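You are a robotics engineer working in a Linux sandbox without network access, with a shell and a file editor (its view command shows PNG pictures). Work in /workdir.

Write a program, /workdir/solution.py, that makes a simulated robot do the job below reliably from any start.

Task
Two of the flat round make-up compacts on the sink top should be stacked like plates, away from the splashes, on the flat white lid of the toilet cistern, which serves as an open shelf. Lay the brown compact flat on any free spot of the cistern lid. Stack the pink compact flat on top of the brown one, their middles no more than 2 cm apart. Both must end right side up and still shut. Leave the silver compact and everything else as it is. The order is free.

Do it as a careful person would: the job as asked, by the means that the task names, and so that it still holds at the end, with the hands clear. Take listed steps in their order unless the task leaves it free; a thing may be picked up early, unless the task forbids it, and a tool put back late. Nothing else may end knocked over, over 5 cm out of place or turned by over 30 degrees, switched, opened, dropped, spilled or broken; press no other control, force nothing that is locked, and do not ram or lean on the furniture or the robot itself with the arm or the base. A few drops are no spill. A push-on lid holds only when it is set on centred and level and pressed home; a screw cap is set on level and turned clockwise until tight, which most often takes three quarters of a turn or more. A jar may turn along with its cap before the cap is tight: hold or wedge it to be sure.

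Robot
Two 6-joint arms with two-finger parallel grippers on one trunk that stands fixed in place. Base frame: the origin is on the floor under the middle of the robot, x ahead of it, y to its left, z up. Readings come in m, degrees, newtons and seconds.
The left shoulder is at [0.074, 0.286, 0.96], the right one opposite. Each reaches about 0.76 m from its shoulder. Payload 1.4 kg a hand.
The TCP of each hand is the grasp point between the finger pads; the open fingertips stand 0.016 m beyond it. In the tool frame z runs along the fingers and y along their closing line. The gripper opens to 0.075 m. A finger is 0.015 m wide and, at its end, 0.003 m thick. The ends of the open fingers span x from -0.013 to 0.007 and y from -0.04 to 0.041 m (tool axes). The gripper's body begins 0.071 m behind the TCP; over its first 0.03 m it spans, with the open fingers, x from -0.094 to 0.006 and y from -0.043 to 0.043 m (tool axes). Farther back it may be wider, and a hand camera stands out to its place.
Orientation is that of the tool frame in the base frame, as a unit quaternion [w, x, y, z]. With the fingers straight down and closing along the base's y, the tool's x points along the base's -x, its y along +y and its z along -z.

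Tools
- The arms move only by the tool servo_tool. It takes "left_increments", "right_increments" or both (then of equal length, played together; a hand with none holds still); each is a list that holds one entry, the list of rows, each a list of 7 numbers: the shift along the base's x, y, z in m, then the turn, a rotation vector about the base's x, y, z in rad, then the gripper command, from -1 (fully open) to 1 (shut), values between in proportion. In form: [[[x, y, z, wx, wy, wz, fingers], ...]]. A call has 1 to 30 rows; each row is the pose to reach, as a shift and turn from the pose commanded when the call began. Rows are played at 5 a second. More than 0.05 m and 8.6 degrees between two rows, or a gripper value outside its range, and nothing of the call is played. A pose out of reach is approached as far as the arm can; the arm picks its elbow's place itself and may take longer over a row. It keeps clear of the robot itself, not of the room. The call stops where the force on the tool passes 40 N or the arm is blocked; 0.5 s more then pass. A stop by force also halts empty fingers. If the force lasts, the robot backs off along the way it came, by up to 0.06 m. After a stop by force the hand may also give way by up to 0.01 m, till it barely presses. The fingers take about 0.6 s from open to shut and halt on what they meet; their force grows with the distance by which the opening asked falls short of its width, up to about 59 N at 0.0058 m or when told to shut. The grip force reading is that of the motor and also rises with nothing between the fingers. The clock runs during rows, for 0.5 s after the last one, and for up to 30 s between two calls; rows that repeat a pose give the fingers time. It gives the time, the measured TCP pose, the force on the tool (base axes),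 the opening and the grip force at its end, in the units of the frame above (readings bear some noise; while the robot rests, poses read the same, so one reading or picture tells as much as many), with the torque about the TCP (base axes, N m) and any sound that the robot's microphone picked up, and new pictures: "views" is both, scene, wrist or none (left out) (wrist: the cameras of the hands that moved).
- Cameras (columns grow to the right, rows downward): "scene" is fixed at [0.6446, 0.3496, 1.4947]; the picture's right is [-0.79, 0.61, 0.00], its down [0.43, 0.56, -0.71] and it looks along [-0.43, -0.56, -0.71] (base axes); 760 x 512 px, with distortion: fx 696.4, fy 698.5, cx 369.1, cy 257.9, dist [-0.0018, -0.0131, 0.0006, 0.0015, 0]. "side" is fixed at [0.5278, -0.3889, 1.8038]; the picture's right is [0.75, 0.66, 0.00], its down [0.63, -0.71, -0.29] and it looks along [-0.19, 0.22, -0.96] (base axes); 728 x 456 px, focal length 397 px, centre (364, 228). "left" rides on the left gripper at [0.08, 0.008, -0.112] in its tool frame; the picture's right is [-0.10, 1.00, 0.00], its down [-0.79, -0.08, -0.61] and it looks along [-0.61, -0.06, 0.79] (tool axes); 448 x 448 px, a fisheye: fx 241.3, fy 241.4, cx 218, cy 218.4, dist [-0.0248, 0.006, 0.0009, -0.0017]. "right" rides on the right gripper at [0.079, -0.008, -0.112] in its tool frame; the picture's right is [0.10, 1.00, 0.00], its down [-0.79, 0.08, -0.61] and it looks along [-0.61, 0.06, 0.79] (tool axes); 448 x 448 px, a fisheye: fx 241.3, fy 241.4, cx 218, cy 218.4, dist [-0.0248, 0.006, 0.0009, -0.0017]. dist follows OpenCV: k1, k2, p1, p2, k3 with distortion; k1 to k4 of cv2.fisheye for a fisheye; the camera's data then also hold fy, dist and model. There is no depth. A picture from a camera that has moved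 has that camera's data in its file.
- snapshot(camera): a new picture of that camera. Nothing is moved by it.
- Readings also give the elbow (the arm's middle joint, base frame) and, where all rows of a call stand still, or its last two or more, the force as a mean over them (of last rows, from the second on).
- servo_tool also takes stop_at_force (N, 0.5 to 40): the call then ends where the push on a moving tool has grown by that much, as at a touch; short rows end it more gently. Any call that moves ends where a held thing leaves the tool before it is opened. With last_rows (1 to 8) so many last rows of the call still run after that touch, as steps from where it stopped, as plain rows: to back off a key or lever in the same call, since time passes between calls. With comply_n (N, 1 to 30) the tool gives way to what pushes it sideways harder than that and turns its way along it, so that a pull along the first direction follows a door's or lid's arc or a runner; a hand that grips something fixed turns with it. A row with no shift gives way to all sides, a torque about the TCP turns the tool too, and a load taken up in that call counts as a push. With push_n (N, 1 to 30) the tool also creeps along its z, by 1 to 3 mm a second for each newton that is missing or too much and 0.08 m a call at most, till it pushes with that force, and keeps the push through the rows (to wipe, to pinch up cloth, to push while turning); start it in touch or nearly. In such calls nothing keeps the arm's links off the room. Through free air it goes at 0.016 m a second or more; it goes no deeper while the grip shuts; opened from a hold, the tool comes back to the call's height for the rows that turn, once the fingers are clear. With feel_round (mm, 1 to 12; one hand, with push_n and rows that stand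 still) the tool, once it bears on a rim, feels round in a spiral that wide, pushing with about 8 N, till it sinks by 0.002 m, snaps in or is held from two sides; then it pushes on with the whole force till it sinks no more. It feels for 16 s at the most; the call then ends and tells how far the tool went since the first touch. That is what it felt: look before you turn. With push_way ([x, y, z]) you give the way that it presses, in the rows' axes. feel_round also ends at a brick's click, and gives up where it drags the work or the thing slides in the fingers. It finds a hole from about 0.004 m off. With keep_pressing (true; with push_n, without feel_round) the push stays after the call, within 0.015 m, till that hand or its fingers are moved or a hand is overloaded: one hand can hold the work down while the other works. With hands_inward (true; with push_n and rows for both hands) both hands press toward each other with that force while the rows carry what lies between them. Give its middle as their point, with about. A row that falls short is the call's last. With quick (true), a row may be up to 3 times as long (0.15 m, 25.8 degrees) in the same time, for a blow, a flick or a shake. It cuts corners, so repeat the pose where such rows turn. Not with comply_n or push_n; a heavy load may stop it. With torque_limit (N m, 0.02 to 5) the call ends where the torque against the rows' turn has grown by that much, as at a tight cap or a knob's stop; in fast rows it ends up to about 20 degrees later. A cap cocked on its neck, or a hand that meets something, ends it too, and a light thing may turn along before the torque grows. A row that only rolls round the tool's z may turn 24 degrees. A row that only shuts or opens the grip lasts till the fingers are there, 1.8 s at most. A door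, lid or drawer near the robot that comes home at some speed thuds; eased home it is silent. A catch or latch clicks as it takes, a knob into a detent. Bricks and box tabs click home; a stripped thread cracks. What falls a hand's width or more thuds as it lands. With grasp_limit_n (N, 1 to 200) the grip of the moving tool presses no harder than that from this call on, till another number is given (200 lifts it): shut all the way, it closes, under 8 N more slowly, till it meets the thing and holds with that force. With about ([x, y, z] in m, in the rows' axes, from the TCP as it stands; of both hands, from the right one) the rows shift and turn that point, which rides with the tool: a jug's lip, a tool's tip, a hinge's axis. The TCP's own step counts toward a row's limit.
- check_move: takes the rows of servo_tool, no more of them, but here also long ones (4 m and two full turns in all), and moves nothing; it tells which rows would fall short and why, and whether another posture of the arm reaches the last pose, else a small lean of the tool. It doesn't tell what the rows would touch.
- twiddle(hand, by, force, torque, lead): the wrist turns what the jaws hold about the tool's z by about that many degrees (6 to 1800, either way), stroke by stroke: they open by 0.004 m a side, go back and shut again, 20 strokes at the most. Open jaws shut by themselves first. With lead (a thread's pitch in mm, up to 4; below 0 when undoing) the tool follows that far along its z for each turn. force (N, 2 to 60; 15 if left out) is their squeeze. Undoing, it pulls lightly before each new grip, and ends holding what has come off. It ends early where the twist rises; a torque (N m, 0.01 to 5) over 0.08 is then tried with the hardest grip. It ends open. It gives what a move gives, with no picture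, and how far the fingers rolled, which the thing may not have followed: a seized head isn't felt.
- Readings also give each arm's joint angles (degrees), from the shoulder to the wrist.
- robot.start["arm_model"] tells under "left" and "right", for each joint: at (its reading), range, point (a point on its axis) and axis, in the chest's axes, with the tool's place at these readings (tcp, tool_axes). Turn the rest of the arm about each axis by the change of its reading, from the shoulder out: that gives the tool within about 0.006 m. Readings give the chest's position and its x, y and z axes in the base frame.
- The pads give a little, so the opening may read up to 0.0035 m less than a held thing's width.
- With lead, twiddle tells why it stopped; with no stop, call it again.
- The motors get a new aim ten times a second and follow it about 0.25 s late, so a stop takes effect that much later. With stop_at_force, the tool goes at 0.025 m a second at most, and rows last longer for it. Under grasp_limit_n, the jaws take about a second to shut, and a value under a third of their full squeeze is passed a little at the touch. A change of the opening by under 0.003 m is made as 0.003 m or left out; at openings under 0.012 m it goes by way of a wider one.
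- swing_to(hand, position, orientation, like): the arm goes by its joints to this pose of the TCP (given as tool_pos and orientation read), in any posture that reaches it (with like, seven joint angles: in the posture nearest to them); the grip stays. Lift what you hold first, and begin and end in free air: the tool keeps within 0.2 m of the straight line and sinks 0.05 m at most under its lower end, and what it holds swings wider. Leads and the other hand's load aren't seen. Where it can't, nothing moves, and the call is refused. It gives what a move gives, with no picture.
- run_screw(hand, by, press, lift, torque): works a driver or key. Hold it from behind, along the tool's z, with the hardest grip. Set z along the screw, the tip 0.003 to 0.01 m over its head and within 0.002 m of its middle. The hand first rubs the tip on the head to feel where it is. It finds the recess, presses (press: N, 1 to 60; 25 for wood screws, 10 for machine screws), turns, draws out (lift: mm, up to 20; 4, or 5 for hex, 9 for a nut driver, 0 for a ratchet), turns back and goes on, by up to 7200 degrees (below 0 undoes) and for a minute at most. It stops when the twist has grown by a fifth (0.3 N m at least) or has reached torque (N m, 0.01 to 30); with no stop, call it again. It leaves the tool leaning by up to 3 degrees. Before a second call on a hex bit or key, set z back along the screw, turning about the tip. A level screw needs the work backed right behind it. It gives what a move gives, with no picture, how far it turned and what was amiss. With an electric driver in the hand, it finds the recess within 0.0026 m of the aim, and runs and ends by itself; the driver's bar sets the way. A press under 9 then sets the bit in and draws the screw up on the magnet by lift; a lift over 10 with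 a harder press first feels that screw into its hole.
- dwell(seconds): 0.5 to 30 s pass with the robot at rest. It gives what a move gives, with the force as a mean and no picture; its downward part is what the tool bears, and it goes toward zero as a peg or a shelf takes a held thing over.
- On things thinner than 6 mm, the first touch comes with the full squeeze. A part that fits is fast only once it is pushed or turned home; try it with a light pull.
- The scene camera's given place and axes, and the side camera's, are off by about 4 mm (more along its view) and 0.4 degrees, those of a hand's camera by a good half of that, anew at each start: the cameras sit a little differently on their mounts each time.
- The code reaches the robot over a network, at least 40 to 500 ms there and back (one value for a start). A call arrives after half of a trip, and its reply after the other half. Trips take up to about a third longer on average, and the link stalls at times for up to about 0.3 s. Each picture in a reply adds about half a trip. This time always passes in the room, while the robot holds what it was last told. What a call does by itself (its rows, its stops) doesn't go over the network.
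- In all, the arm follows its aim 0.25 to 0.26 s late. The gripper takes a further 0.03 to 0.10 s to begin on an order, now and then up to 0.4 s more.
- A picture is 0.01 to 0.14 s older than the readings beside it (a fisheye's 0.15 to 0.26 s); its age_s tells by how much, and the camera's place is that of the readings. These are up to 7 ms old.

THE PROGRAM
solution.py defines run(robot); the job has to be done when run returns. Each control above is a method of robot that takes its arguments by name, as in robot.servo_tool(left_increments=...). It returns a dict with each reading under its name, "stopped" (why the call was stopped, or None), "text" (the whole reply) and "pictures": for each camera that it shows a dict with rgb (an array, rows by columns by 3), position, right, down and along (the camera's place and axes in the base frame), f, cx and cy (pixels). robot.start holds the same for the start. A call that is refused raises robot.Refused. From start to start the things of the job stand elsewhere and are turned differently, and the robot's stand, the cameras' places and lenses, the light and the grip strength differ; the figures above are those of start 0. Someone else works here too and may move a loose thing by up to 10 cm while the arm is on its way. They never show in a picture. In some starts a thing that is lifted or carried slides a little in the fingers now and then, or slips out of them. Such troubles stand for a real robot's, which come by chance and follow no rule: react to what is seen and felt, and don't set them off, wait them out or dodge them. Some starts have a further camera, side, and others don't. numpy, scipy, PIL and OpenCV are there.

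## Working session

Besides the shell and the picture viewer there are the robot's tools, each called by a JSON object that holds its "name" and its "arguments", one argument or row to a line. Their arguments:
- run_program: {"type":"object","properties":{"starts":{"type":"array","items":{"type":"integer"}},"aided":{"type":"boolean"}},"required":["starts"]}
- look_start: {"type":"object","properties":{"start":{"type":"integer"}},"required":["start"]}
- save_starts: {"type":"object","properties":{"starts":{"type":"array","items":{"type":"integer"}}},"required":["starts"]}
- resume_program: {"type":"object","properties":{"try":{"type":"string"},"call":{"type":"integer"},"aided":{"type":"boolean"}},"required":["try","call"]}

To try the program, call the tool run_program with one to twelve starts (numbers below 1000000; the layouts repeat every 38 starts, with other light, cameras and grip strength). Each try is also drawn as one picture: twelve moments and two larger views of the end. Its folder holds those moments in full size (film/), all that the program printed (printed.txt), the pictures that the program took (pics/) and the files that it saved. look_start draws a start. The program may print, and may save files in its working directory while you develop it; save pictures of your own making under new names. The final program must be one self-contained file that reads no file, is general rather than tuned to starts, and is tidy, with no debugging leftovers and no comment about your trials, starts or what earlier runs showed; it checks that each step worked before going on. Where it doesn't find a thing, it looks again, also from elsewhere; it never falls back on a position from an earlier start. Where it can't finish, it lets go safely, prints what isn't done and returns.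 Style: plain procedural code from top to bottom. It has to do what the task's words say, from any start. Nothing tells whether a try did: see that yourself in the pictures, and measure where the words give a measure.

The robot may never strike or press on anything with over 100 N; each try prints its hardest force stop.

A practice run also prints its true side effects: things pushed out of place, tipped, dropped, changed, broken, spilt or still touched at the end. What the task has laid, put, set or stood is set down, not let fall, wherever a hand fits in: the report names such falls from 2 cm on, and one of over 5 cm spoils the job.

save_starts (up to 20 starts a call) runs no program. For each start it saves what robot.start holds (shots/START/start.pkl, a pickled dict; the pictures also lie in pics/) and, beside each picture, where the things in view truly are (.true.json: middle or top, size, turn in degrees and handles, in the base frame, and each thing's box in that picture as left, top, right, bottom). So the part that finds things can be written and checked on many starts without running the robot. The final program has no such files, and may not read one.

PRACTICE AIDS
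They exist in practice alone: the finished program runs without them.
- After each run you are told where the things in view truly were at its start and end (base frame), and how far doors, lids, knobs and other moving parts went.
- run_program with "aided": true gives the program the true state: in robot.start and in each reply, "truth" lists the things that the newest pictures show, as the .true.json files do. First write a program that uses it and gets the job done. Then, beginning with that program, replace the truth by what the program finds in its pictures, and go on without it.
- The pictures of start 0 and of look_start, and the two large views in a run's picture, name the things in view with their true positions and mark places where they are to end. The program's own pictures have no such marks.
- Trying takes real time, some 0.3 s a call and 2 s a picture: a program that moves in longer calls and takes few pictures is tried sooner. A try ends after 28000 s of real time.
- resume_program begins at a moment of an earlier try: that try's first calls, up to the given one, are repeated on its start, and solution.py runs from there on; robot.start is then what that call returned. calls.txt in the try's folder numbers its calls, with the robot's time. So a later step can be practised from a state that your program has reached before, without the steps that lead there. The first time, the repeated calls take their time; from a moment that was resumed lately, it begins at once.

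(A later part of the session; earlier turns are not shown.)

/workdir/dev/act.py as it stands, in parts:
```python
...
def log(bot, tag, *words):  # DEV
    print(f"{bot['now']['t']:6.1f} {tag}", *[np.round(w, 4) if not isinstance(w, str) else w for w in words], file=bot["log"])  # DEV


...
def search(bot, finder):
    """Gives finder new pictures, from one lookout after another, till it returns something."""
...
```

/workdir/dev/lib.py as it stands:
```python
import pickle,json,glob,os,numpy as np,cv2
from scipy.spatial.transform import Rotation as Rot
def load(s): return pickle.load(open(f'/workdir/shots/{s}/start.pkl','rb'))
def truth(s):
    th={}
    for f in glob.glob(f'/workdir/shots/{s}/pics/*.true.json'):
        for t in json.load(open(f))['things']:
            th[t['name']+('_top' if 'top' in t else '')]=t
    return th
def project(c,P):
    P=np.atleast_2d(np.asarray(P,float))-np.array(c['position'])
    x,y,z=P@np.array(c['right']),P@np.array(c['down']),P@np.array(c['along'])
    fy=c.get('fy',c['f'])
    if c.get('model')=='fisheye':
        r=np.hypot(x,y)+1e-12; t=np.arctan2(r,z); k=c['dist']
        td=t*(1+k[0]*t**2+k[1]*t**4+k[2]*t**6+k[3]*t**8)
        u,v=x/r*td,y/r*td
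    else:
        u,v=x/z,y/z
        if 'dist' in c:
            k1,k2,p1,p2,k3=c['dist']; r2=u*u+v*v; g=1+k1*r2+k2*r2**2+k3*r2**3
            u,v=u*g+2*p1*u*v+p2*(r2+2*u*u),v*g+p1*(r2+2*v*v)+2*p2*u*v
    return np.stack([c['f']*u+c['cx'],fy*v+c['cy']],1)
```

```bash
cd /workdir; ls runs | tail -30; cat runs/013_start26/log.txt | head -90; cat dev/t12.py
```

```text
008_start1
008_start10
008_start3
008_start5
008_start6
008_start7
008_start8
008_start9
009_start0
009_start18
009_start22
009_start31
010_start18
010_start3
010_start8
011_start11
011_start12
011_start13
011_start14
011_start15
011_start16
012_start17
012_start19
012_start20
012_start21
013_start20
013_start23
013_start24
013_start25
013_start26
   0.0 start {'brown': {'foot': array([0.40927261, 0.01741142, 0.84393661]), 'normal': array([ 3.71773394e-04, -3.20071576e-03,  9.99994809e-01]), 'quality': np.float64(1.0), 'lettering': np.float64(0.20943951023931956)}, 'pink': {'foot': array([ 0.61973421, -0.03247733,  0.84398554]), 'normal': array([ 1.17410773e-03, -2.55926399e-05,  9.99999310e-01]), 'quality': np.float64(1.0), 'lettering': np.float64(2.6179938779914944)}} {'end': array([ 0.44, -0.16]), 'axes': array([[ 0.99756405, -0.06975647],
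       [ 0.06975647,  0.99756405]]), 'spot': array([ 0.43197801, -0.27471987,  0.745     ])}
   2.9   [1] left [0.2751 0.3124 1.0332] F [4.5 1.5 3. ] w 0.0749 0.0 
   3.7   [2] right [ 0.3086 -0.227   1.0321] F [-5.6 -2.6 -4.4] w 0.0749 0.2 
   3.7 advance brown [0.4093 0.0174 0.8439] right [0. 0.]
   6.9   [3] right [ 0.3408 -0.0402  0.9631] F [ 0.5 -0.9  2.5] w 0.0749 0.1 
   8.0   [4] right [ 0.3405 -0.0413  0.9459] F [1.1 0.9 2.2] w 0.0749 0.1 
   8.8   [5] right [ 0.3405 -0.0413  0.9458] F [0.5 0.4 1.8] w 0.0749 0.1 
   8.8 look brown [0.4181 0.0257 0.8426] [-0.7  0.1] q 0.85 text 12.0 8
   8.8 off 0.12 [-11.5  -1.3   0.9] tips [87.4 88.2] bite -166.6
   8.8 plan [40. 44.] 0.0 text 12.0
  10.9   [6] right [ 0.3754 -0.0089  0.8971] F [-2.3 -3.6 -0.1] w 0.0749 0.0 
  11.6   [7] right [ 0.3754 -0.0088  0.8971] F [-1.8 -2.8 -0.3] w 0.0749 0.1 
  11.6 look brown [0.4161 0.0237 0.8439] [-0.  -0.4] q 0.91 text 12.0 2
  11.6 off 0.06 [-3.5  0.8 -6.6] tips [37.4 36.6] bite -66.2
  13.3   [8] right [0.397  0.0085 0.8796] F [-2.9 -1.8 -0.2] w 0.0749 0.0 
  14.1   [9] right [0.397  0.0085 0.8797] F [-2.8 -2.8  0.2] w 0.0749 0.1 
  14.1 look brown [0.4167 0.021  0.844 ] [-0.  -0.3] q 0.89 text 12.0 2
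  14.1 off 0.025 [2.1 3.  1.7] tips [19.8 19.3] bite -19.5
  15.7   [10] right [0.4127 0.0168 0.8644] F [-1.7 -1.5  0.5] w 0.0749 0.0 
  16.9   [11] right [0.4125 0.0168 0.8642] F [-2.1 -0.7  0.9] w 0.0749 0.1 
  18.0   [12] right [0.4125 0.0167 0.8641] F [-0.4  0.3  2.2] w 0.0749 0.0 
  18.8   [13] right [0.4124 0.0167 0.8641] F [0.4 0.5 2. ] w 0.0749 0.1 
  18.8 look brown [0.4166 0.0204 0.8446] [ 0.3 -0.2] q 0.91 text 15.0 2
  18.8 off 0.002 [3.3 0.  1.9] tips [3.3 3.3] bite 10.3
  20.0   [14] right [0.4122 0.0168 0.8639] F [0.6 0.9 1.6] w 0.0749 0.1 
  21.2   [15] right [0.4109 0.0151 0.8621] F [-1.2 -1.6  1.6] w 0.0749 0.1 
  21.9   [16] right [0.411  0.015  0.8621] F [-0.8 -0.6  1.2] w 0.0749 0.0 
  21.9 look brown [0.416  0.0207 0.8444] [ 0.3 -0.2] q 0.85 text 12.0 8
  21.9 off 0.002 [ 1.3 -1.   0.1] tips [1.5 1.5] bite 13.9
  24.4   [17] right [0.4106 0.0157 0.8622] F [-0.5 -1.5  1. ] w 0.0716 53.5 
  26.1   [18] right [0.4004 0.0064 0.8768] F [ 0.2 -0.1 -2.8] w 0.0716 53.2 
  26.9   [19] right [0.4005 0.0064 0.8769] F [ 1.   0.8 -2.7] w 0.0716 52.8 
  26.9 look brown [0.4057 0.0126 0.8581] [2.7 2. ] q 0.9 text 12.0 2
  26.9 held [ 6.2  1.4 19.4] [43.9  0. ] bite 11.8
  29.4   [20] right [ 0.4076 -0.0213  0.9004] F [ 0.2 -1.  -1.9] w 0.069 52.9 
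  30.1   [21] right [ 0.4076 -0.0212  0.9005] F [-0.1 -0.7 -2.8] w 0.069 53.1 
  30.1 look brown [ 0.4133 -0.0203  0.8826] [-1.5 -0.6] q 0.85 text 156.0 4
  30.1 held [ 8.3  0.4 16.9] [42.6 -0.4] bite 12.2
  32.3   [22] right [ 0.4182 -0.1082  0.9051] F [-1.  -0.7 -0.3] w 0.0 36.9 stopped in row 5 (right hand): the held thing left the tool; the commanded pose is now the measured one
  32.3 TROUBLE the right arm stopped: stopped in row 5 (right hand): the held thing left the tool; the commanded pose is now the measured one
  33.1   [23] left [0.2741 0.3069 1.033 ] F [1.8 1.3 0.4] w 0.0749 0.2 
  34.6   [24] right [ 0.4177 -0.1087  0.9396] F [-0.5 -0.2 -2.6] w 0.0 37.2 
  37.0   [25] right [ 0.4174 -0.1086  0.9398] F [-0.3  1.1 -1.7] w 0.0749 0.1 
  38.4   [26] right [ 0.4173 -0.1088  0.9595] F [-0.9 -0.6 -2.8] w 0.0749 0.1 
  40.5   [27] right [ 0.3152 -0.2145  1.0407] F [-1.3  1.  -2.1] w 0.0749 0.0 
  41.9   [28] right [ 0.4065 -0.1162  1.0314] F [-6.5 -3.6 -3.5] w 0.0749 0.1 
  42.7   [29] right [ 0.4066 -0.1162  1.0314] F [-4.7 -3.5 -3.4] w 0.0749 0.0 
  44.9   [30] right [ 0.3598 -0.2179  1.0374] F [3.4 0.6 1.5] w 0.0749 0.0 
  45.7   [31] right [ 0.3598 -0.2179  1.0374] F [4.2 1.6 2.7] w 0.0749 0.1 
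  45.7 advance brown [ 0.4465 -0.5837  0.6847] right [0.2621 0.    ]
  49.5   [32] right [ 0.398  -0.507   0.9645] F [-1.2  1.1  1.1] w 0.0749 0.0 
  51.9   [33] right [ 0.3984 -0.5067  0.8035] F [-4.8  4.1 25.9] w 0.0749 0.0 
  52.8   [34] right [ 0.3998 -0.5039  0.8068] F [-0.9  1.4  9. ] w 0.0749 0.0 stopped in row 2 (right hand): the force on the tool passed its limit at 44 N (the readings are from after the stop); the commanded pose is now the measured one
  52.8 TROUBLE the right arm stopped: stopped in row 2 (right hand): the force on the tool passed its limit at 44 N (the readings are from after the stop); the commanded pose is now the measured one
  53.6   [35] left [0.2737 0.3058 1.033 ] F [2.2 0.4 1.2] w 0.0749 0.1 
  56.1   [36] right [ 0.3994 -0.5036  0.9445] F [ 0.3  0.9 -2.1] w 0.0749 0.1 
  59.3   [37] right [ 0.313  -0.2371  1.0412] F [-2.7 -1.5 -2.6] w 0.0749 0.1 
  60.9   [38] right [ 0.4057 -0.1188  1.0309] F [-5.2 -3.2 -4.5] w 0.0749 0.0 
  61.6   [39] right [ 0.4057 -0.1187  1.0309] F [-4.2 -3.5 -2.7] w 0.0749 0.0 
  63.6   [40] right [ 0.3604 -0.2173  1.0373] F [3.1 0.8 3. ] w 0.0749 0.0 
  64.4   [41] right [ 0.3604 -0.2173  1.0373] F [4.3 0.9 2.7] w 0.0749 0.0 
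  66.3   [42] right [ 0.4244 -0.0945  1.0133] F [-4.8 -2.6 -2.5] w 0.0749 0.0 
  67.0   [43] right [ 0.4244 -0.0945  1.0133] F [-4.1 -2.6 -1.8] w 0.0749 0.0 
  69.8   [44] right [ 0.3336 -0.3294  1.0572] F [1.5 0.8 0.7] w 0.0749 0.1 
  70.6   [45] right [ 0.3336 -0.3294  1.0572] F [ 1.6 -0.5  0.6] w 0.0749 0.1 
  70.6 TROUBLE the brown compact wasn't found
  71.7   [46] left [0.2734 0.3047 1.0332] F [2.3 0.7 1.7] w 0.0749 0.0 
  73.1   [47] right [ 0.3145 -0.2531  1.0475] F [ 0.7 -0.7  1.5] w 0.0749 0.0 
  74.6   [48] right [ 0.4035 -0.1211  1.0299] F [-6.9 -4.7 -4.4] w 0.0749 0.0 
  75.4   [49] right [ 0.4035 -0.1212  1.0299] F [-5.4 -2.9 -2.9] w 0.0749 0.0 
  77.6   [50] right [ 0.3608 -0.2189  1.0359] F [4.4 1.3 3.2] w 0.0749 0.2 
  78.3   [51] right [ 0.3608 -0.2189  1.0359] F [2.9 1.5 2.4] w 0.0749 0.1 
  80.0   [52] right [ 0.4219 -0.1033  1.0182] F [-9.1 -5.9 -4.9] w 0.0749 0.0 
  80.8   [53] right [ 0.4219 -0.1032  1.0183] F [-5.2 -2.7 -4.6] w 0.0749 0.1 
  83.5   [54] right [ 0.3326 -0.3301  1.0557] F [ 3.2 -0.2  2.2] w 0.0749 0.0 
  84.3   [55] right [ 0.3326 -0.3301  1.0557] F [3.7 0.2 1.6] w 0.0749 0.0 
  84.3 TROUBLE the brown compact wasn't found
  85.4   [56] left [0.2726 0.3037 1.035 ] F [2.8 0.  1.7] w 0.0749 0.3 
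  86.8   [57] right [ 0.3149 -0.2502  1.0455] F [-3.  -1.4 -1.8] w 0.0749 0.1 
  88.4   [58] right [ 0.4033 -0.121   1.0306] F [-5.1 -3.7 -3.3] w 0.0749 0.2 
  89.1   [59] right [ 0.4033 -0.1211  1.0307] F [-3.9 -3.2 -2.8] w 0.0749 0.0 
  91.3   [60] right [ 0.3624 -0.2185  1.0375] F [4.6 1.2 2.2] w 0.0749 0.2 
  92.0   [61] right [ 0.3624 -0.2184  1.0375] F [3.7 0.2 1.4] w 0.0749 0.0 
  94.0   [62] right [ 0.4232 -0.0956  1.0145] F [-5.  -4.1 -4.4] w 0.0749 0.1 
  94.7   [63] right [ 0.4232 -0.0956  1.0145] F [-6.  -3.2 -2.9] w 0.0749 0.0 
  97.5   [64] right [ 0.3345 -0.3298  1.0551] F [2.9 0.3 2.3] w 0.0749 0.0 
  98.2   [65] right [ 0.3345 -0.3297  1.0551] F [3.  0.3 2.3] w 0.0749 0.1 
  98.2 TROUBLE the brown compact wasn't found
  99.4   [66] left [0.2724 0.3029 1.0348] F [2.6 0.5 1.6] w 0.0749 0.0 
import sys,time; sys.path.insert(0,'dev'); sys.path.insert(0,'.')
import lib
from solution import *
for s in range(58):
    d=lib.load(s); th=lib.truth(s)
    bot={'now':d,'mount':{'right':measure_mount(d,'right')[0]}}
    cams=cameras(bot); t0=time.time()
    out=f'{s:2d} L{np.round(d["left_tool_pos"],2)} R{np.round(d["right_tool_pos"],2)}'
    for c,n in (('brown','bronzer compact'),('pink','blush compact')):
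        f=survey(cams,c)
        out+=f' | {c} '+('NONE' if f is None else f"{((f['foot']-th[n]['centre']+[0,0,.005])*1000).round()} q{f['quality']:.2f} t{(np.degrees(f['lettering'])-th[n]['yaw']+90)%180-90:.0f}")
    c=find_cistern(cams)
    out+=' | '+('NONE' if c is None else str(((c['spot']-th['cistern lid_top']['top'])[:2]*1000).round()))
    print(out,round(time.time()-t0,1))
```

```bash
cd /workdir && cat > dev/t18.py <<'E'
import glob,re,sys,numpy as np
rows=[]
for r in sorted(glob.glob('runs/0*')):
    try: L=open(r+'/log.txt').read().split('\n')
    except: continue
    plan=None; lastw=0.075
    for l in L:
        m=re.search(r'plan \[\s*(\S+)\s+(\S+?)\s*\] (\S+) text (\S+)',l)
        if m: plan=[float(x) for x in m.groups()]
        m=re.search(r'\] (right|left) .* w (\S+) (\S+)',l)
        if m:
            w,f=float(m[2]),float(m[3])
            if f>15 and w>.05 and plan:
                tab=np.degrees(np.arccos(abs(np.cos(np.radians(plan[3]-plan[0])))))
                rows.append((round(tab),w,f,r,m[1],plan)); plan=None
for x in sorted(rows)[:30]: print(x)
print(len(rows), np.percentile([x[1] for x in rows if x[0]>45],[0,10,50,90,100]))
E
python3 dev/t18.py
cat > dev/t19.py <<'E'
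import sys; sys.path.insert(0,'dev')
import lib, numpy as np
for s in range(38):
    th=lib.truth(s)
    if s==0: print(list(th))
    P={k:np.array(v['centre']) for k,v in th.items() if 'compact' in k}
    ks=list(P)
    b,p=P['bronzer compact'],P['blush compact']
    o=[v for k,v in P.items() if k not in('bronzer compact','blush compact')]
    print(s,'b',b[:2].round(3),round(th['bronzer compact']['yaw']%180),'p',p[:2].round(3),round(th['blush compact']['yaw']%180),'s',[x[:2].round(3) for x in o],'d',[round(np.linalg.norm(b-p),3)]+[round(np.linalg.norm(x-q),3) for x in o for q in (b,p)])
E
python3 dev/t19.py
```

```text
(28, 0.0716, 53.5, 'runs/013_start26', 'right', [40.0, 44.0, 0.0, 12.0])
(31, 0.0688, 54.0, 'runs/011_start14', 'right', [40.0, 44.0, 0.0, 9.0])
(37, 0.0684, 54.1, 'runs/010_start8', 'right', [40.0, 44.0, 0.0, 3.0])
(40, 0.0683, 45.7, 'runs/011_start13', 'right', [-10.0, 44.0, 0.0, 30.0])
(41, 0.0673, 45.9, 'runs/013_start23', 'right', [-20.0, 54.0, 0.0, 21.0])
(42, 0.0672, 44.2, 'runs/012_start20', 'right', [30.0, 44.0, 0.0, 72.0])
(42, 0.0678, 45.1, 'runs/013_start20', 'right', [15.0, 44.0, 0.0, 57.0])
(43, 0.067, 44.6, 'runs/012_start20', 'right', [5.0, 44.0, 0.0, 48.0])
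(43, 0.0671, 45.2, 'runs/012_start21', 'right', [40.0, 44.0, 0.0, 177.0])
(43, 0.0672, 44.7, 'runs/012_start20', 'right', [20.0, 44.0, 0.0, 63.0])
(43, 0.0676, 44.7, 'runs/013_start20', 'right', [20.0, 44.0, 0.0, 63.0])
(44, 0.067, 43.9, 'runs/011_start16', 'right', [-5.0, 44.0, 0.0, 39.0])
(44, 0.067, 50.0, 'runs/011_start15', 'right', [-20.0, 44.0, 0.0, 24.0])
(44, 0.0672, 28.9, 'runs/009_start31', 'right', [25.0, 54.0, 0.0056, 69.0])
(44, 0.0676, 45.1, 'runs/012_start20', 'right', [10.0, 44.0, 0.0, 54.0])
(45, 0.067, 44.0, 'runs/013_start20', 'right', [0.0, 44.0, 0.0, 45.0])
(45, 0.067, 44.3, 'runs/012_start20', 'right', [30.0, 44.0, 0.0, 75.0])
(45, 0.067, 44.4, 'runs/012_start20', 'right', [-15.0, 44.0, 0.0, 30.0])
(45, 0.067, 44.9, 'runs/013_start23', 'right', [15.0, 44.0, 0.0, 60.0])
(45, 0.067, 49.5, 'runs/011_start15', 'right', [0.0, 44.0, 0.0, 45.0])
(45, 0.0673, 25.2, 'runs/009_start18', 'right', [0.0, 44.0, 0.0, 45.0])
(45, 0.0673, 54.1, 'runs/011_start14', 'right', [0.0, 44.0, 0.0, 45.0])
(46, 0.0668, 53.7, 'runs/010_start3', 'right', [-25.0, 44.0, 0.0, 21.0])
(46, 0.0669, 44.0, 'runs/013_start25', 'right', [40.0, 44.0, 0.0, 174.0])
(46, 0.0669, 54.1, 'runs/010_start18', 'right', [20.0, 44.0, 0.0, 66.0])
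(46, 0.067, 44.0, 'runs/012_start19', 'right', [40.0, 44.0, 0.0, 174.0])
(46, 0.067, 45.0, 'runs/013_start20', 'right', [5.0, 44.0, 0.0, 51.0])
(46, 0.0671, 32.1, 'runs/009_start18', 'right', [20.0, 44.0, 0.0, 66.0])
(46, 0.0671, 43.5, 'runs/013_start25', 'right', [40.0, 44.0, 0.0, 174.0])
(46, 0.0682, 26.2, 'runs/009_start22', 'left', [-20.0, 52.0, 0.0, 114.0])
56 [0.0668  0.06693 0.06825 0.06907 0.0691 ]
['bronzer compact', 'cistern lid_top', 'blush compact', 'bronzer compact lid', 'blush compact lid', 'air freshener can button', 'air freshener can', 'cistern lid', 'flush lever', 'wipes canister lid', 'wipes canister', 'small hairbrush', 'travel spray', 'clear toiletry case lid', 'toilet lid', 'toilet seat']
0 b [0.357 0.008] 89 p [0.455 0.011] 104 s [array([0.357, 0.008]), array([0.455, 0.011])] d [np.float64(0.098), np.float64(0.01), np.float64(0.099), np.float64(0.099), np.float64(0.01)]
1 b [0.414 0.017] 1 p [ 0.567 -0.005] 67 s [array([0.467, 0.51 ]), array([0.467, 0.51 ]), array([0.414, 0.016]), array([ 0.567, -0.005])] d [np.float64(0.155), np.float64(0.496), np.float64(0.525), np.float64(0.496), np.float64(0.525), np.float64(0.01), np.float64(0.155), np.float64(0.155), np.float64(0.01)]
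2 b [ 0.444 -0.033] 95 p [ 0.651 -0.035] 99 s [array([0.497, 0.51 ]), array([0.497, 0.51 ]), array([ 0.444, -0.033])] d [np.float64(0.207), np.float64(0.546), np.float64(0.566), np.float64(0.546), np.float64(0.566), np.float64(0.01), np.float64(0.207)]
3 b [0.366 0.034] 19 p [0.567 0.011] 97 s [array([0.414, 0.51 ]), array([0.414, 0.51 ]), array([0.366, 0.034]), array([0.567, 0.011])] d [np.float64(0.202), np.float64(0.479), np.float64(0.522), np.float64(0.478), np.float64(0.522), np.float64(0.01), np.float64(0.203), np.float64(0.203), np.float64(0.01)]
4 b [0.48  0.026] 115 p [0.703 0.053] 174 s [array([0.48 , 0.026]), array([0.635, 0.56 ]), array([0.635, 0.56 ])] d [np.float64(0.225), np.float64(0.01), np.float64(0.225), np.float64(0.556), np.float64(0.512), np.float64(0.556), np.float64(0.512)]
5 b [ 0.405 -0.017] 91 p [ 0.641 -0.022] 13 s [array([ 0.405, -0.017]), array([ 0.641, -0.022])] d [np.float64(0.236), np.float64(0.01), np.float64(0.236), np.float64(0.236), np.float64(0.01)]
6 b [0.511 0.035] 29 p [0.619 0.034] 98 s [array([0.523, 0.56 ]), array([0.523, 0.56 ]), array([0.511, 0.034]), array([0.619, 0.034])] d [np.float64(0.108), np.float64(0.525), np.float64(0.535), np.float64(0.525), np.float64(0.535), np.float64(0.01), np.float64(0.108), np.float64(0.108), np.float64(0.01)]
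7 b [ 0.465 -0.043] 100 p [ 0.656 -0.054] 56 s [array([ 0.465, -0.043]), array([0.599, 0.46 ]), array([0.599, 0.46 ])] d [np.float64(0.191), np.float64(0.01), np.float64(0.192), np.float64(0.521), np.float64(0.517), np.float64(0.521), np.float64(0.517)]
8 b [ 0.376 -0.085] 106 p [ 0.524 -0.087] 0 s [array([0.47, 0.43]), array([0.47, 0.43]), array([ 0.376, -0.085]), array([ 0.524, -0.087])] d [np.float64(0.148), np.float64(0.524), np.float64(0.52), np.float64(0.524), np.float64(0.52), np.float64(0.01), np.float64(0.148), np.float64(0.148), np.float64(0.01)]
9 b [0.456 0.003] 94 p [0.659 0.   ] 110 s [array([0.473, 0.51 ]), array([0.473, 0.51 ]), array([0.456, 0.003])] d [np.float64(0.203), np.float64(0.507), np.float64(0.543), np.float64(0.507), np.float64(0.543), np.float64(0.01), np.float64(0.203)]
10 b [0.498 0.018] 84 p [0.631 0.037] 5 s [array([0.498, 0.018]), array([0.631, 0.037])] d [np.float64(0.134), np.float64(0.01), np.float64(0.135), np.float64(0.135), np.float64(0.01)]
11 b [0.378 0.005] 158 p [ 0.595 -0.017] 89 s [array([0.426, 0.51 ]), array([0.426, 0.51 ]), array([0.378, 0.005]), array([ 0.595, -0.017])] d [np.float64(0.218), np.float64(0.507), np.float64(0.554), np.float64(0.507), np.float64(0.553), np.float64(0.01), np.float64(0.218), np.float64(0.218), np.float64(0.01)]
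12 b [ 0.446 -0.005] 128 p [ 0.555 -0.029] 80 s [array([0.52 , 0.481]), array([0.52 , 0.481]), array([ 0.446, -0.005]), array([ 0.555, -0.029])] d [np.float64(0.112), np.float64(0.492), np.float64(0.511), np.float64(0.492), np.float64(0.511), np.float64(0.01), np.float64(0.112), np.float64(0.112), np.float64(0.01)]
13 b [0.411 0.004] 170 p [0.584 0.006] 30 s [array([0.496, 0.51 ]), array([0.496, 0.51 ]), array([0.411, 0.004])] d [np.float64(0.173), np.float64(0.513), np.float64(0.512), np.float64(0.513), np.float64(0.512), np.float64(0.01), np.float64(0.173)]
14 b [ 0.443 -0.083] 40 p [ 0.608 -0.039] 2 s [array([ 0.443, -0.083]), array([ 0.608, -0.04 ])] d [np.float64(0.171), np.float64(0.01), np.float64(0.171), np.float64(0.171), np.float64(0.01)]
15 b [ 0.404 -0.027] 23 p [ 0.571 -0.01 ] 44 s [array([0.47 , 0.534]), array([0.47 , 0.534]), array([ 0.404, -0.027])] d [np.float64(0.168), np.float64(0.565), np.float64(0.553), np.float64(0.565), np.float64(0.553), np.float64(0.01), np.float64(0.168)]
16 b [ 0.417 -0.017] 38 p [ 0.643 -0.008] 123 s [array([ 0.417, -0.017]), array([ 0.643, -0.008])] d [np.float64(0.226), np.float64(0.01), np.float64(0.226), np.float64(0.226), np.float64(0.01)]
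17 b [ 0.429 -0.06 ] 125 p [ 0.578 -0.046] 86 s [array([0.471, 0.46 ]), array([0.471, 0.46 ]), array([ 0.429, -0.06 ]), array([ 0.578, -0.046])] d [np.float64(0.15), np.float64(0.522), np.float64(0.517), np.float64(0.522), np.float64(0.517), np.float64(0.01), np.float64(0.15), np.float64(0.15), np.float64(0.01)]
18 b [ 0.459 -0.021] 65 p [ 0.661 -0.002] 107 s [array([ 0.459, -0.021]), array([0.56, 0.51]), array([0.56, 0.51])] d [np.float64(0.203), np.float64(0.01), np.float64(0.203), np.float64(0.541), np.float64(0.522), np.float64(0.541), np.float64(0.522)]
19 b [ 0.416 -0.034] 93 p [0.506 0.014] 175 s [array([ 0.416, -0.034]), array([0.47 , 0.539]), array([0.47 , 0.539]), array([0.506, 0.014])] d [np.float64(0.102), np.float64(0.01), np.float64(0.102), np.float64(0.576), np.float64(0.526), np.float64(0.576), np.float64(0.526), np.float64(0.102), np.float64(0.01)]
20 b [ 0.463 -0.008] 65 p [ 0.591 -0.034] 73 s [array([0.539, 0.51 ]), array([0.539, 0.51 ]), array([ 0.463, -0.008]), array([ 0.591, -0.034])] d [np.float64(0.131), np.float64(0.524), np.float64(0.547), np.float64(0.524), np.float64(0.546), np.float64(0.01), np.float64(0.131), np.float64(0.131), np.float64(0.01)]
21 b [ 0.431 -0.085] 1 p [ 0.61  -0.086] 75 s [array([ 0.431, -0.085]), array([ 0.61 , -0.086])] d [np.float64(0.179), np.float64(0.01), np.float64(0.179), np.float64(0.179), np.float64(0.01)]
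22 b [0.465 0.043] 172 p [0.699 0.048] 112 s [array([0.465, 0.042]), array([0.54, 0.56]), array([0.54, 0.56])] d [np.float64(0.234), np.float64(0.01), np.float64(0.234), np.float64(0.523), np.float64(0.536), np.float64(0.522), np.float64(0.536)]
23 b [ 0.443 -0.067] 87 p [ 0.662 -0.081] 22 s [array([ 0.443, -0.067]), array([ 0.662, -0.081])] d [np.float64(0.219), np.float64(0.01), np.float64(0.22), np.float64(0.22), np.float64(0.01)]
24 b [ 0.354 -0.015] 103 p [ 0.571 -0.051] 84 s [array([0.516, 0.46 ]), array([0.516, 0.46 ]), array([ 0.354, -0.015]), array([ 0.571, -0.051])] d [np.float64(0.22), np.float64(0.502), np.float64(0.514), np.float64(0.502), np.float64(0.514), np.float64(0.01), np.float64(0.22), np.float64(0.22), np.float64(0.01)]
25 b [ 0.41  -0.033] 174 p [ 0.524 -0.031] 133 s [array([ 0.41 , -0.033]), array([0.48, 0.51]), array([0.48, 0.51]), array([ 0.524, -0.031])] d [np.float64(0.114), np.float64(0.01), np.float64(0.114), np.float64(0.548), np.float64(0.543), np.float64(0.547), np.float64(0.543), np.float64(0.114), np.float64(0.01)]
26 b [0.413 0.016] 12 p [ 0.624 -0.033] 152 s [array([0.554, 0.51 ]), array([0.413, 0.015]), array([0.554, 0.51 ]), array([ 0.624, -0.034])] d [np.float64(0.217), np.float64(0.514), np.float64(0.548), np.float64(0.01), np.float64(0.217), np.float64(0.514), np.float64(0.547), np.float64(0.217), np.float64(0.01)]
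27 b [ 0.442 -0.06 ] 142 p [ 0.592 -0.048] 74 s [array([ 0.442, -0.06 ]), array([ 0.592, -0.048])] d [np.float64(0.15), np.float64(0.01), np.float64(0.151), np.float64(0.151), np.float64(0.01)]
28 b [ 0.493 -0.023] 1 p [ 0.59  -0.002] 175 s [array([0.531, 0.51 ]), array([0.531, 0.51 ]), array([ 0.493, -0.024]), array([ 0.59 , -0.002])] d [np.float64(0.099), np.float64(0.534), np.float64(0.515), np.float64(0.534), np.float64(0.515), np.float64(0.01), np.float64(0.1), np.float64(0.1), np.float64(0.01)]
29 b [0.531 0.006] 68 p [ 0.643 -0.022] 99 s [array([0.531, 0.006]), array([0.616, 0.51 ]), array([0.616, 0.51 ])] d [np.float64(0.115), np.float64(0.01), np.float64(0.116), np.float64(0.511), np.float64(0.533), np.float64(0.511), np.float64(0.533)]
30 b [0.399 0.003] 70 p [ 0.552 -0.018] 38 s [array([0.427, 0.51 ]), array([0.427, 0.51 ]), array([0.399, 0.003]), array([ 0.552, -0.018])] d [np.float64(0.154), np.float64(0.508), np.float64(0.543), np.float64(0.508), np.float64(0.543), np.float64(0.01), np.float64(0.155), np.float64(0.155), np.float64(0.01)]
31 b [ 0.562 -0.006] 147 p [0.681 0.007] 66 s [array([ 0.562, -0.007]), array([0.681, 0.007])] d [np.float64(0.12), np.float64(0.01), np.float64(0.12), np.float64(0.12), np.float64(0.01)]
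32 b [ 0.432 -0.075] 82 p [ 0.576 -0.041] 33 s [array([ 0.432, -0.075]), array([ 0.576, -0.041])] d [np.float64(0.148), np.float64(0.01), np.float64(0.148), np.float64(0.148), np.float64(0.01)]
33 b [ 0.512 -0.029] 82 p [ 0.63  -0.029] 22 s [array([ 0.512, -0.029]), array([ 0.63, -0.03])] d [np.float64(0.118), np.float64(0.01), np.float64(0.118), np.float64(0.118), np.float64(0.01)]
34 b [ 0.501 -0.022] 15 p [ 0.615 -0.012] 51 s [array([ 0.501, -0.022]), array([ 0.615, -0.012])] d [np.float64(0.114), np.float64(0.01), np.float64(0.115), np.float64(0.115), np.float64(0.01)]
35 b [ 0.385 -0.024] 104 p [ 0.496 -0.012] 93 s [array([0.47 , 0.537]), array([0.47 , 0.537]), array([ 0.385, -0.024]), array([ 0.496, -0.012])] d [np.float64(0.112), np.float64(0.567), np.float64(0.55), np.float64(0.567), np.float64(0.55), np.float64(0.01), np.float64(0.112), np.float64(0.112), np.float64(0.01)]
36 b [ 0.374 -0.007] 38 p [ 0.568 -0.005] 8 s [array([0.521, 0.51 ]), array([0.521, 0.51 ]), array([ 0.374, -0.007])] d [np.float64(0.194), np.float64(0.538), np.float64(0.517), np.float64(0.537), np.float64(0.517), np.float64(0.01), np.float64(0.194)]
37 b [0.439 0.001] 149 p [ 0.569 -0.006] 31 s [array([0.526, 0.51 ]), array([0.526, 0.51 ]), array([0.439, 0.   ]), array([ 0.569, -0.007])] d [np.float64(0.13), np.float64(0.516), np.float64(0.518), np.float64(0.516), np.float64(0.518), np.float64(0.01), np.float64(0.131), np.float64(0.131), np.float64(0.01)]
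```

```bash
cd /workdir && cat > dev/t20.py <<'E'
import glob,re,sys,numpy as np
pat=sys.argv[1:] or ['runs/01*']
for r in sorted(sum([glob.glob(p) for p in pat],[])):
    try: L=open(r+'/log.txt').read().split('\n')
    except: continue
    out=[]; b=None; pos=None
    for l in L:
        m=re.search(r' off 0.002 .* bite (\S+)',l)
        if m: b=m[1]
        m=re.search(r'\] (right|left) \[\s*(\S+)\s+(\S+)\s+(\S+?)\s*\].* w (\S+) (\S+)',l)
        if m:
            pos=[float(x) for x in m.groups()[1:4]]
            if float(m[6])>15 and float(m[5])>.05 and b: out.append('| grip '+b); b=None
        m=re.search(r' held .* bite (\S+)',l)
        if m: out.append(m[1])
        if 'TROUBLE' in l:
            out.append('REGRIP' if 'regrip' in l else ('LOST@y%.2f'%pos[1] if 'left the tool' in l or 'slipped' in l else 'T'))
    print(r[5:],' '.join(out))
E
python3 dev/t20.py 'runs/01*'
```

```text
010_start18 | grip 12.3 12.2 11.8 13.1 | grip 12.1 11.8 10.5 7.9 8.9
010_start3 | grip 14.2 14.8 15.0 8.0 | grip 12.4 13.3 14.1 13.4 13.3
010_start8 | grip 13.0 11.3 13.2 10.5 | grip 13.4 12.8 14.1 13.8 13.0
011_start11 | grip 13.1 13.1 13.4 13.4 | grip 14.4 14.4 14.0 14.0 14.2
011_start12 | grip 13.3 12.1 12.8 12.5 | grip 12.9 13.2 13.7 12.8 13.4
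011_start13 | grip 12.7 12.3 13.2 12.1 | grip 14.6 14.5 13.9 13.4 14.4
011_start14 | grip 12.9 12.8 12.4 13.3 | grip 13.7 13.4 13.3 13.3 12.7
011_start15 | grip 13.8 12.6 13.5 11.7 | grip 13.7 11.5 12.3 12.9 12.9
011_start16 | grip 14.0 13.0 13.5 6.1 | grip 13.6 14.0 13.6 12.7 13.9
012_start17 T | grip 12.7 12.2 12.7 12.0 | grip 11.8 13.7 13.9 13.4 13.1 13.2
012_start19 T | grip 12.3 12.3 15.1 11.8 | grip 14.2 12.8 13.9 13.1 12.9 12.2
012_start20 T | grip 12.9 12.2 9.7 5.5 | grip 11.8 10.4 8.0 T 5.9 | grip 13.9 2.7 LOST@y0.01 | grip 12.8 13.3 6.7 T 6.4 | grip 12.4 -0.9 LOST@y0.01 | grip 13.0 13.2 13.6 9.2 9.1 9.7
012_start21 T | grip 12.6 12.4 11.3 10.0 | grip 12.2 12.7 13.6 13.2 12.7 13.2
013_start20 | grip 11.6 13.0 LOST@y-0.02 | grip 13.5 14.0 13.4 9.7 | grip 13.3 12.1 LOST@y-0.03 | grip 13.0 11.7 LOST@y-0.02 | grip 13.5 12.8 12.8 8.9 9.7
013_start23 | grip 13.6 2.5 REGRIP 2.4 | grip 12.7 12.7 LOST@y-0.09 | grip 14.3 13.7 14.1 13.7 | grip 14.2 11.3 9.5 10.0 11.2
013_start24 | grip 13.4 12.9 12.3 13.4 | grip 11.7 13.2 12.8 12.3 12.9
013_start25 | grip 13.3 LOST@y-0.03 | grip 14.7 11.0 12.3 10.5 | grip 13.3 11.3 12.1 10.9 12.1
013_start26 | grip 13.9 11.8 12.2 LOST@y-0.11 T T T T T T T
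```

```bash
cd /workdir && cp dev/act.py dev/act_013.py && cp dev/vis.py dev/vis_013.py && python3 - <<'E'
import glob,re,numpy as np
H=[];N=[]
for r in sorted(glob.glob('runs/01*'))+sorted(glob.glob('runs/00[89]*')):
    if r.endswith('013_start26'): continue
    L=open(r+'/log.txt').read().split('\n')
    for l,n in zip(L,L[1:]):
        m=re.search(r'look \w+ \[\s*(\S+)\s+(\S+)\s+(\S+?)\s*\] \[\s*(\S+)\s+(\S+?)\s*\] q (\S+)',l)
        if m and ' held ' not in n and float(m[6])>.6:
            x,y,z,a,b,q=map(float,m.groups())
            H.append((z,y,np.hypot(a,b),r))
import collections
c=[h for h in H if h[0]>.8]; d=[h for h in H if h[0]<=.8]
print(len(c),sorted(c)[:3],sorted(c)[-3:]); print(len(d),sorted(d)[:3],sorted(d)[-3:]); print(sorted(H,key=lambda h:-h[2])[:6])
E
```

```text
325 [(0.8211, -0.0318, np.float64(3.5735136770411273), 'runs/009_start18'), (0.8211, -0.0317, np.float64(3.640054944640259), 'runs/010_start18'), (0.8235, -0.0068, np.float64(3.8), 'runs/010_start18')] [(0.8686, -0.0458, np.float64(7.066116330771806), 'runs/013_start24'), (0.8692, -0.0315, np.float64(6.488451279003335), 'runs/013_start24'), (0.8693, 0.0157, np.float64(6.789698078707183), 'runs/013_start24')]
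131 [(0.7097, -0.2875, np.float64(8.981091247727083), 'runs/008_start1'), (0.7208, -0.2615, np.float64(16.729913329123974), 'runs/008_start3'), (0.7265, -0.2336, np.float64(7.90253124005214), 'runs/008_start10')] [(0.7726, -0.2698, np.float64(2.4331050121192876), 'runs/008_start9'), (0.7753, -0.3196, np.float64(4.841487374764082), 'runs/013_start24'), (0.7757, -0.3294, np.float64(2.080865204668481), 'runs/011_start14')]
[(0.7208, -0.2615, np.float64(16.729913329123974), 'runs/008_start3'), (0.7097, -0.2875, np.float64(8.981091247727083), 'runs/008_start1'), (0.7265, -0.2336, np.float64(7.90253124005214), 'runs/008_start10'), (0.8669, -0.0217, np.float64(7.416872656315464), 'runs/011_start14'), (0.8665, -0.0242, np.float64(7.4), 'runs/011_start14'), (0.8642, -0.0262, np.float64(7.206247289678588), 'runs/011_start14')]
```

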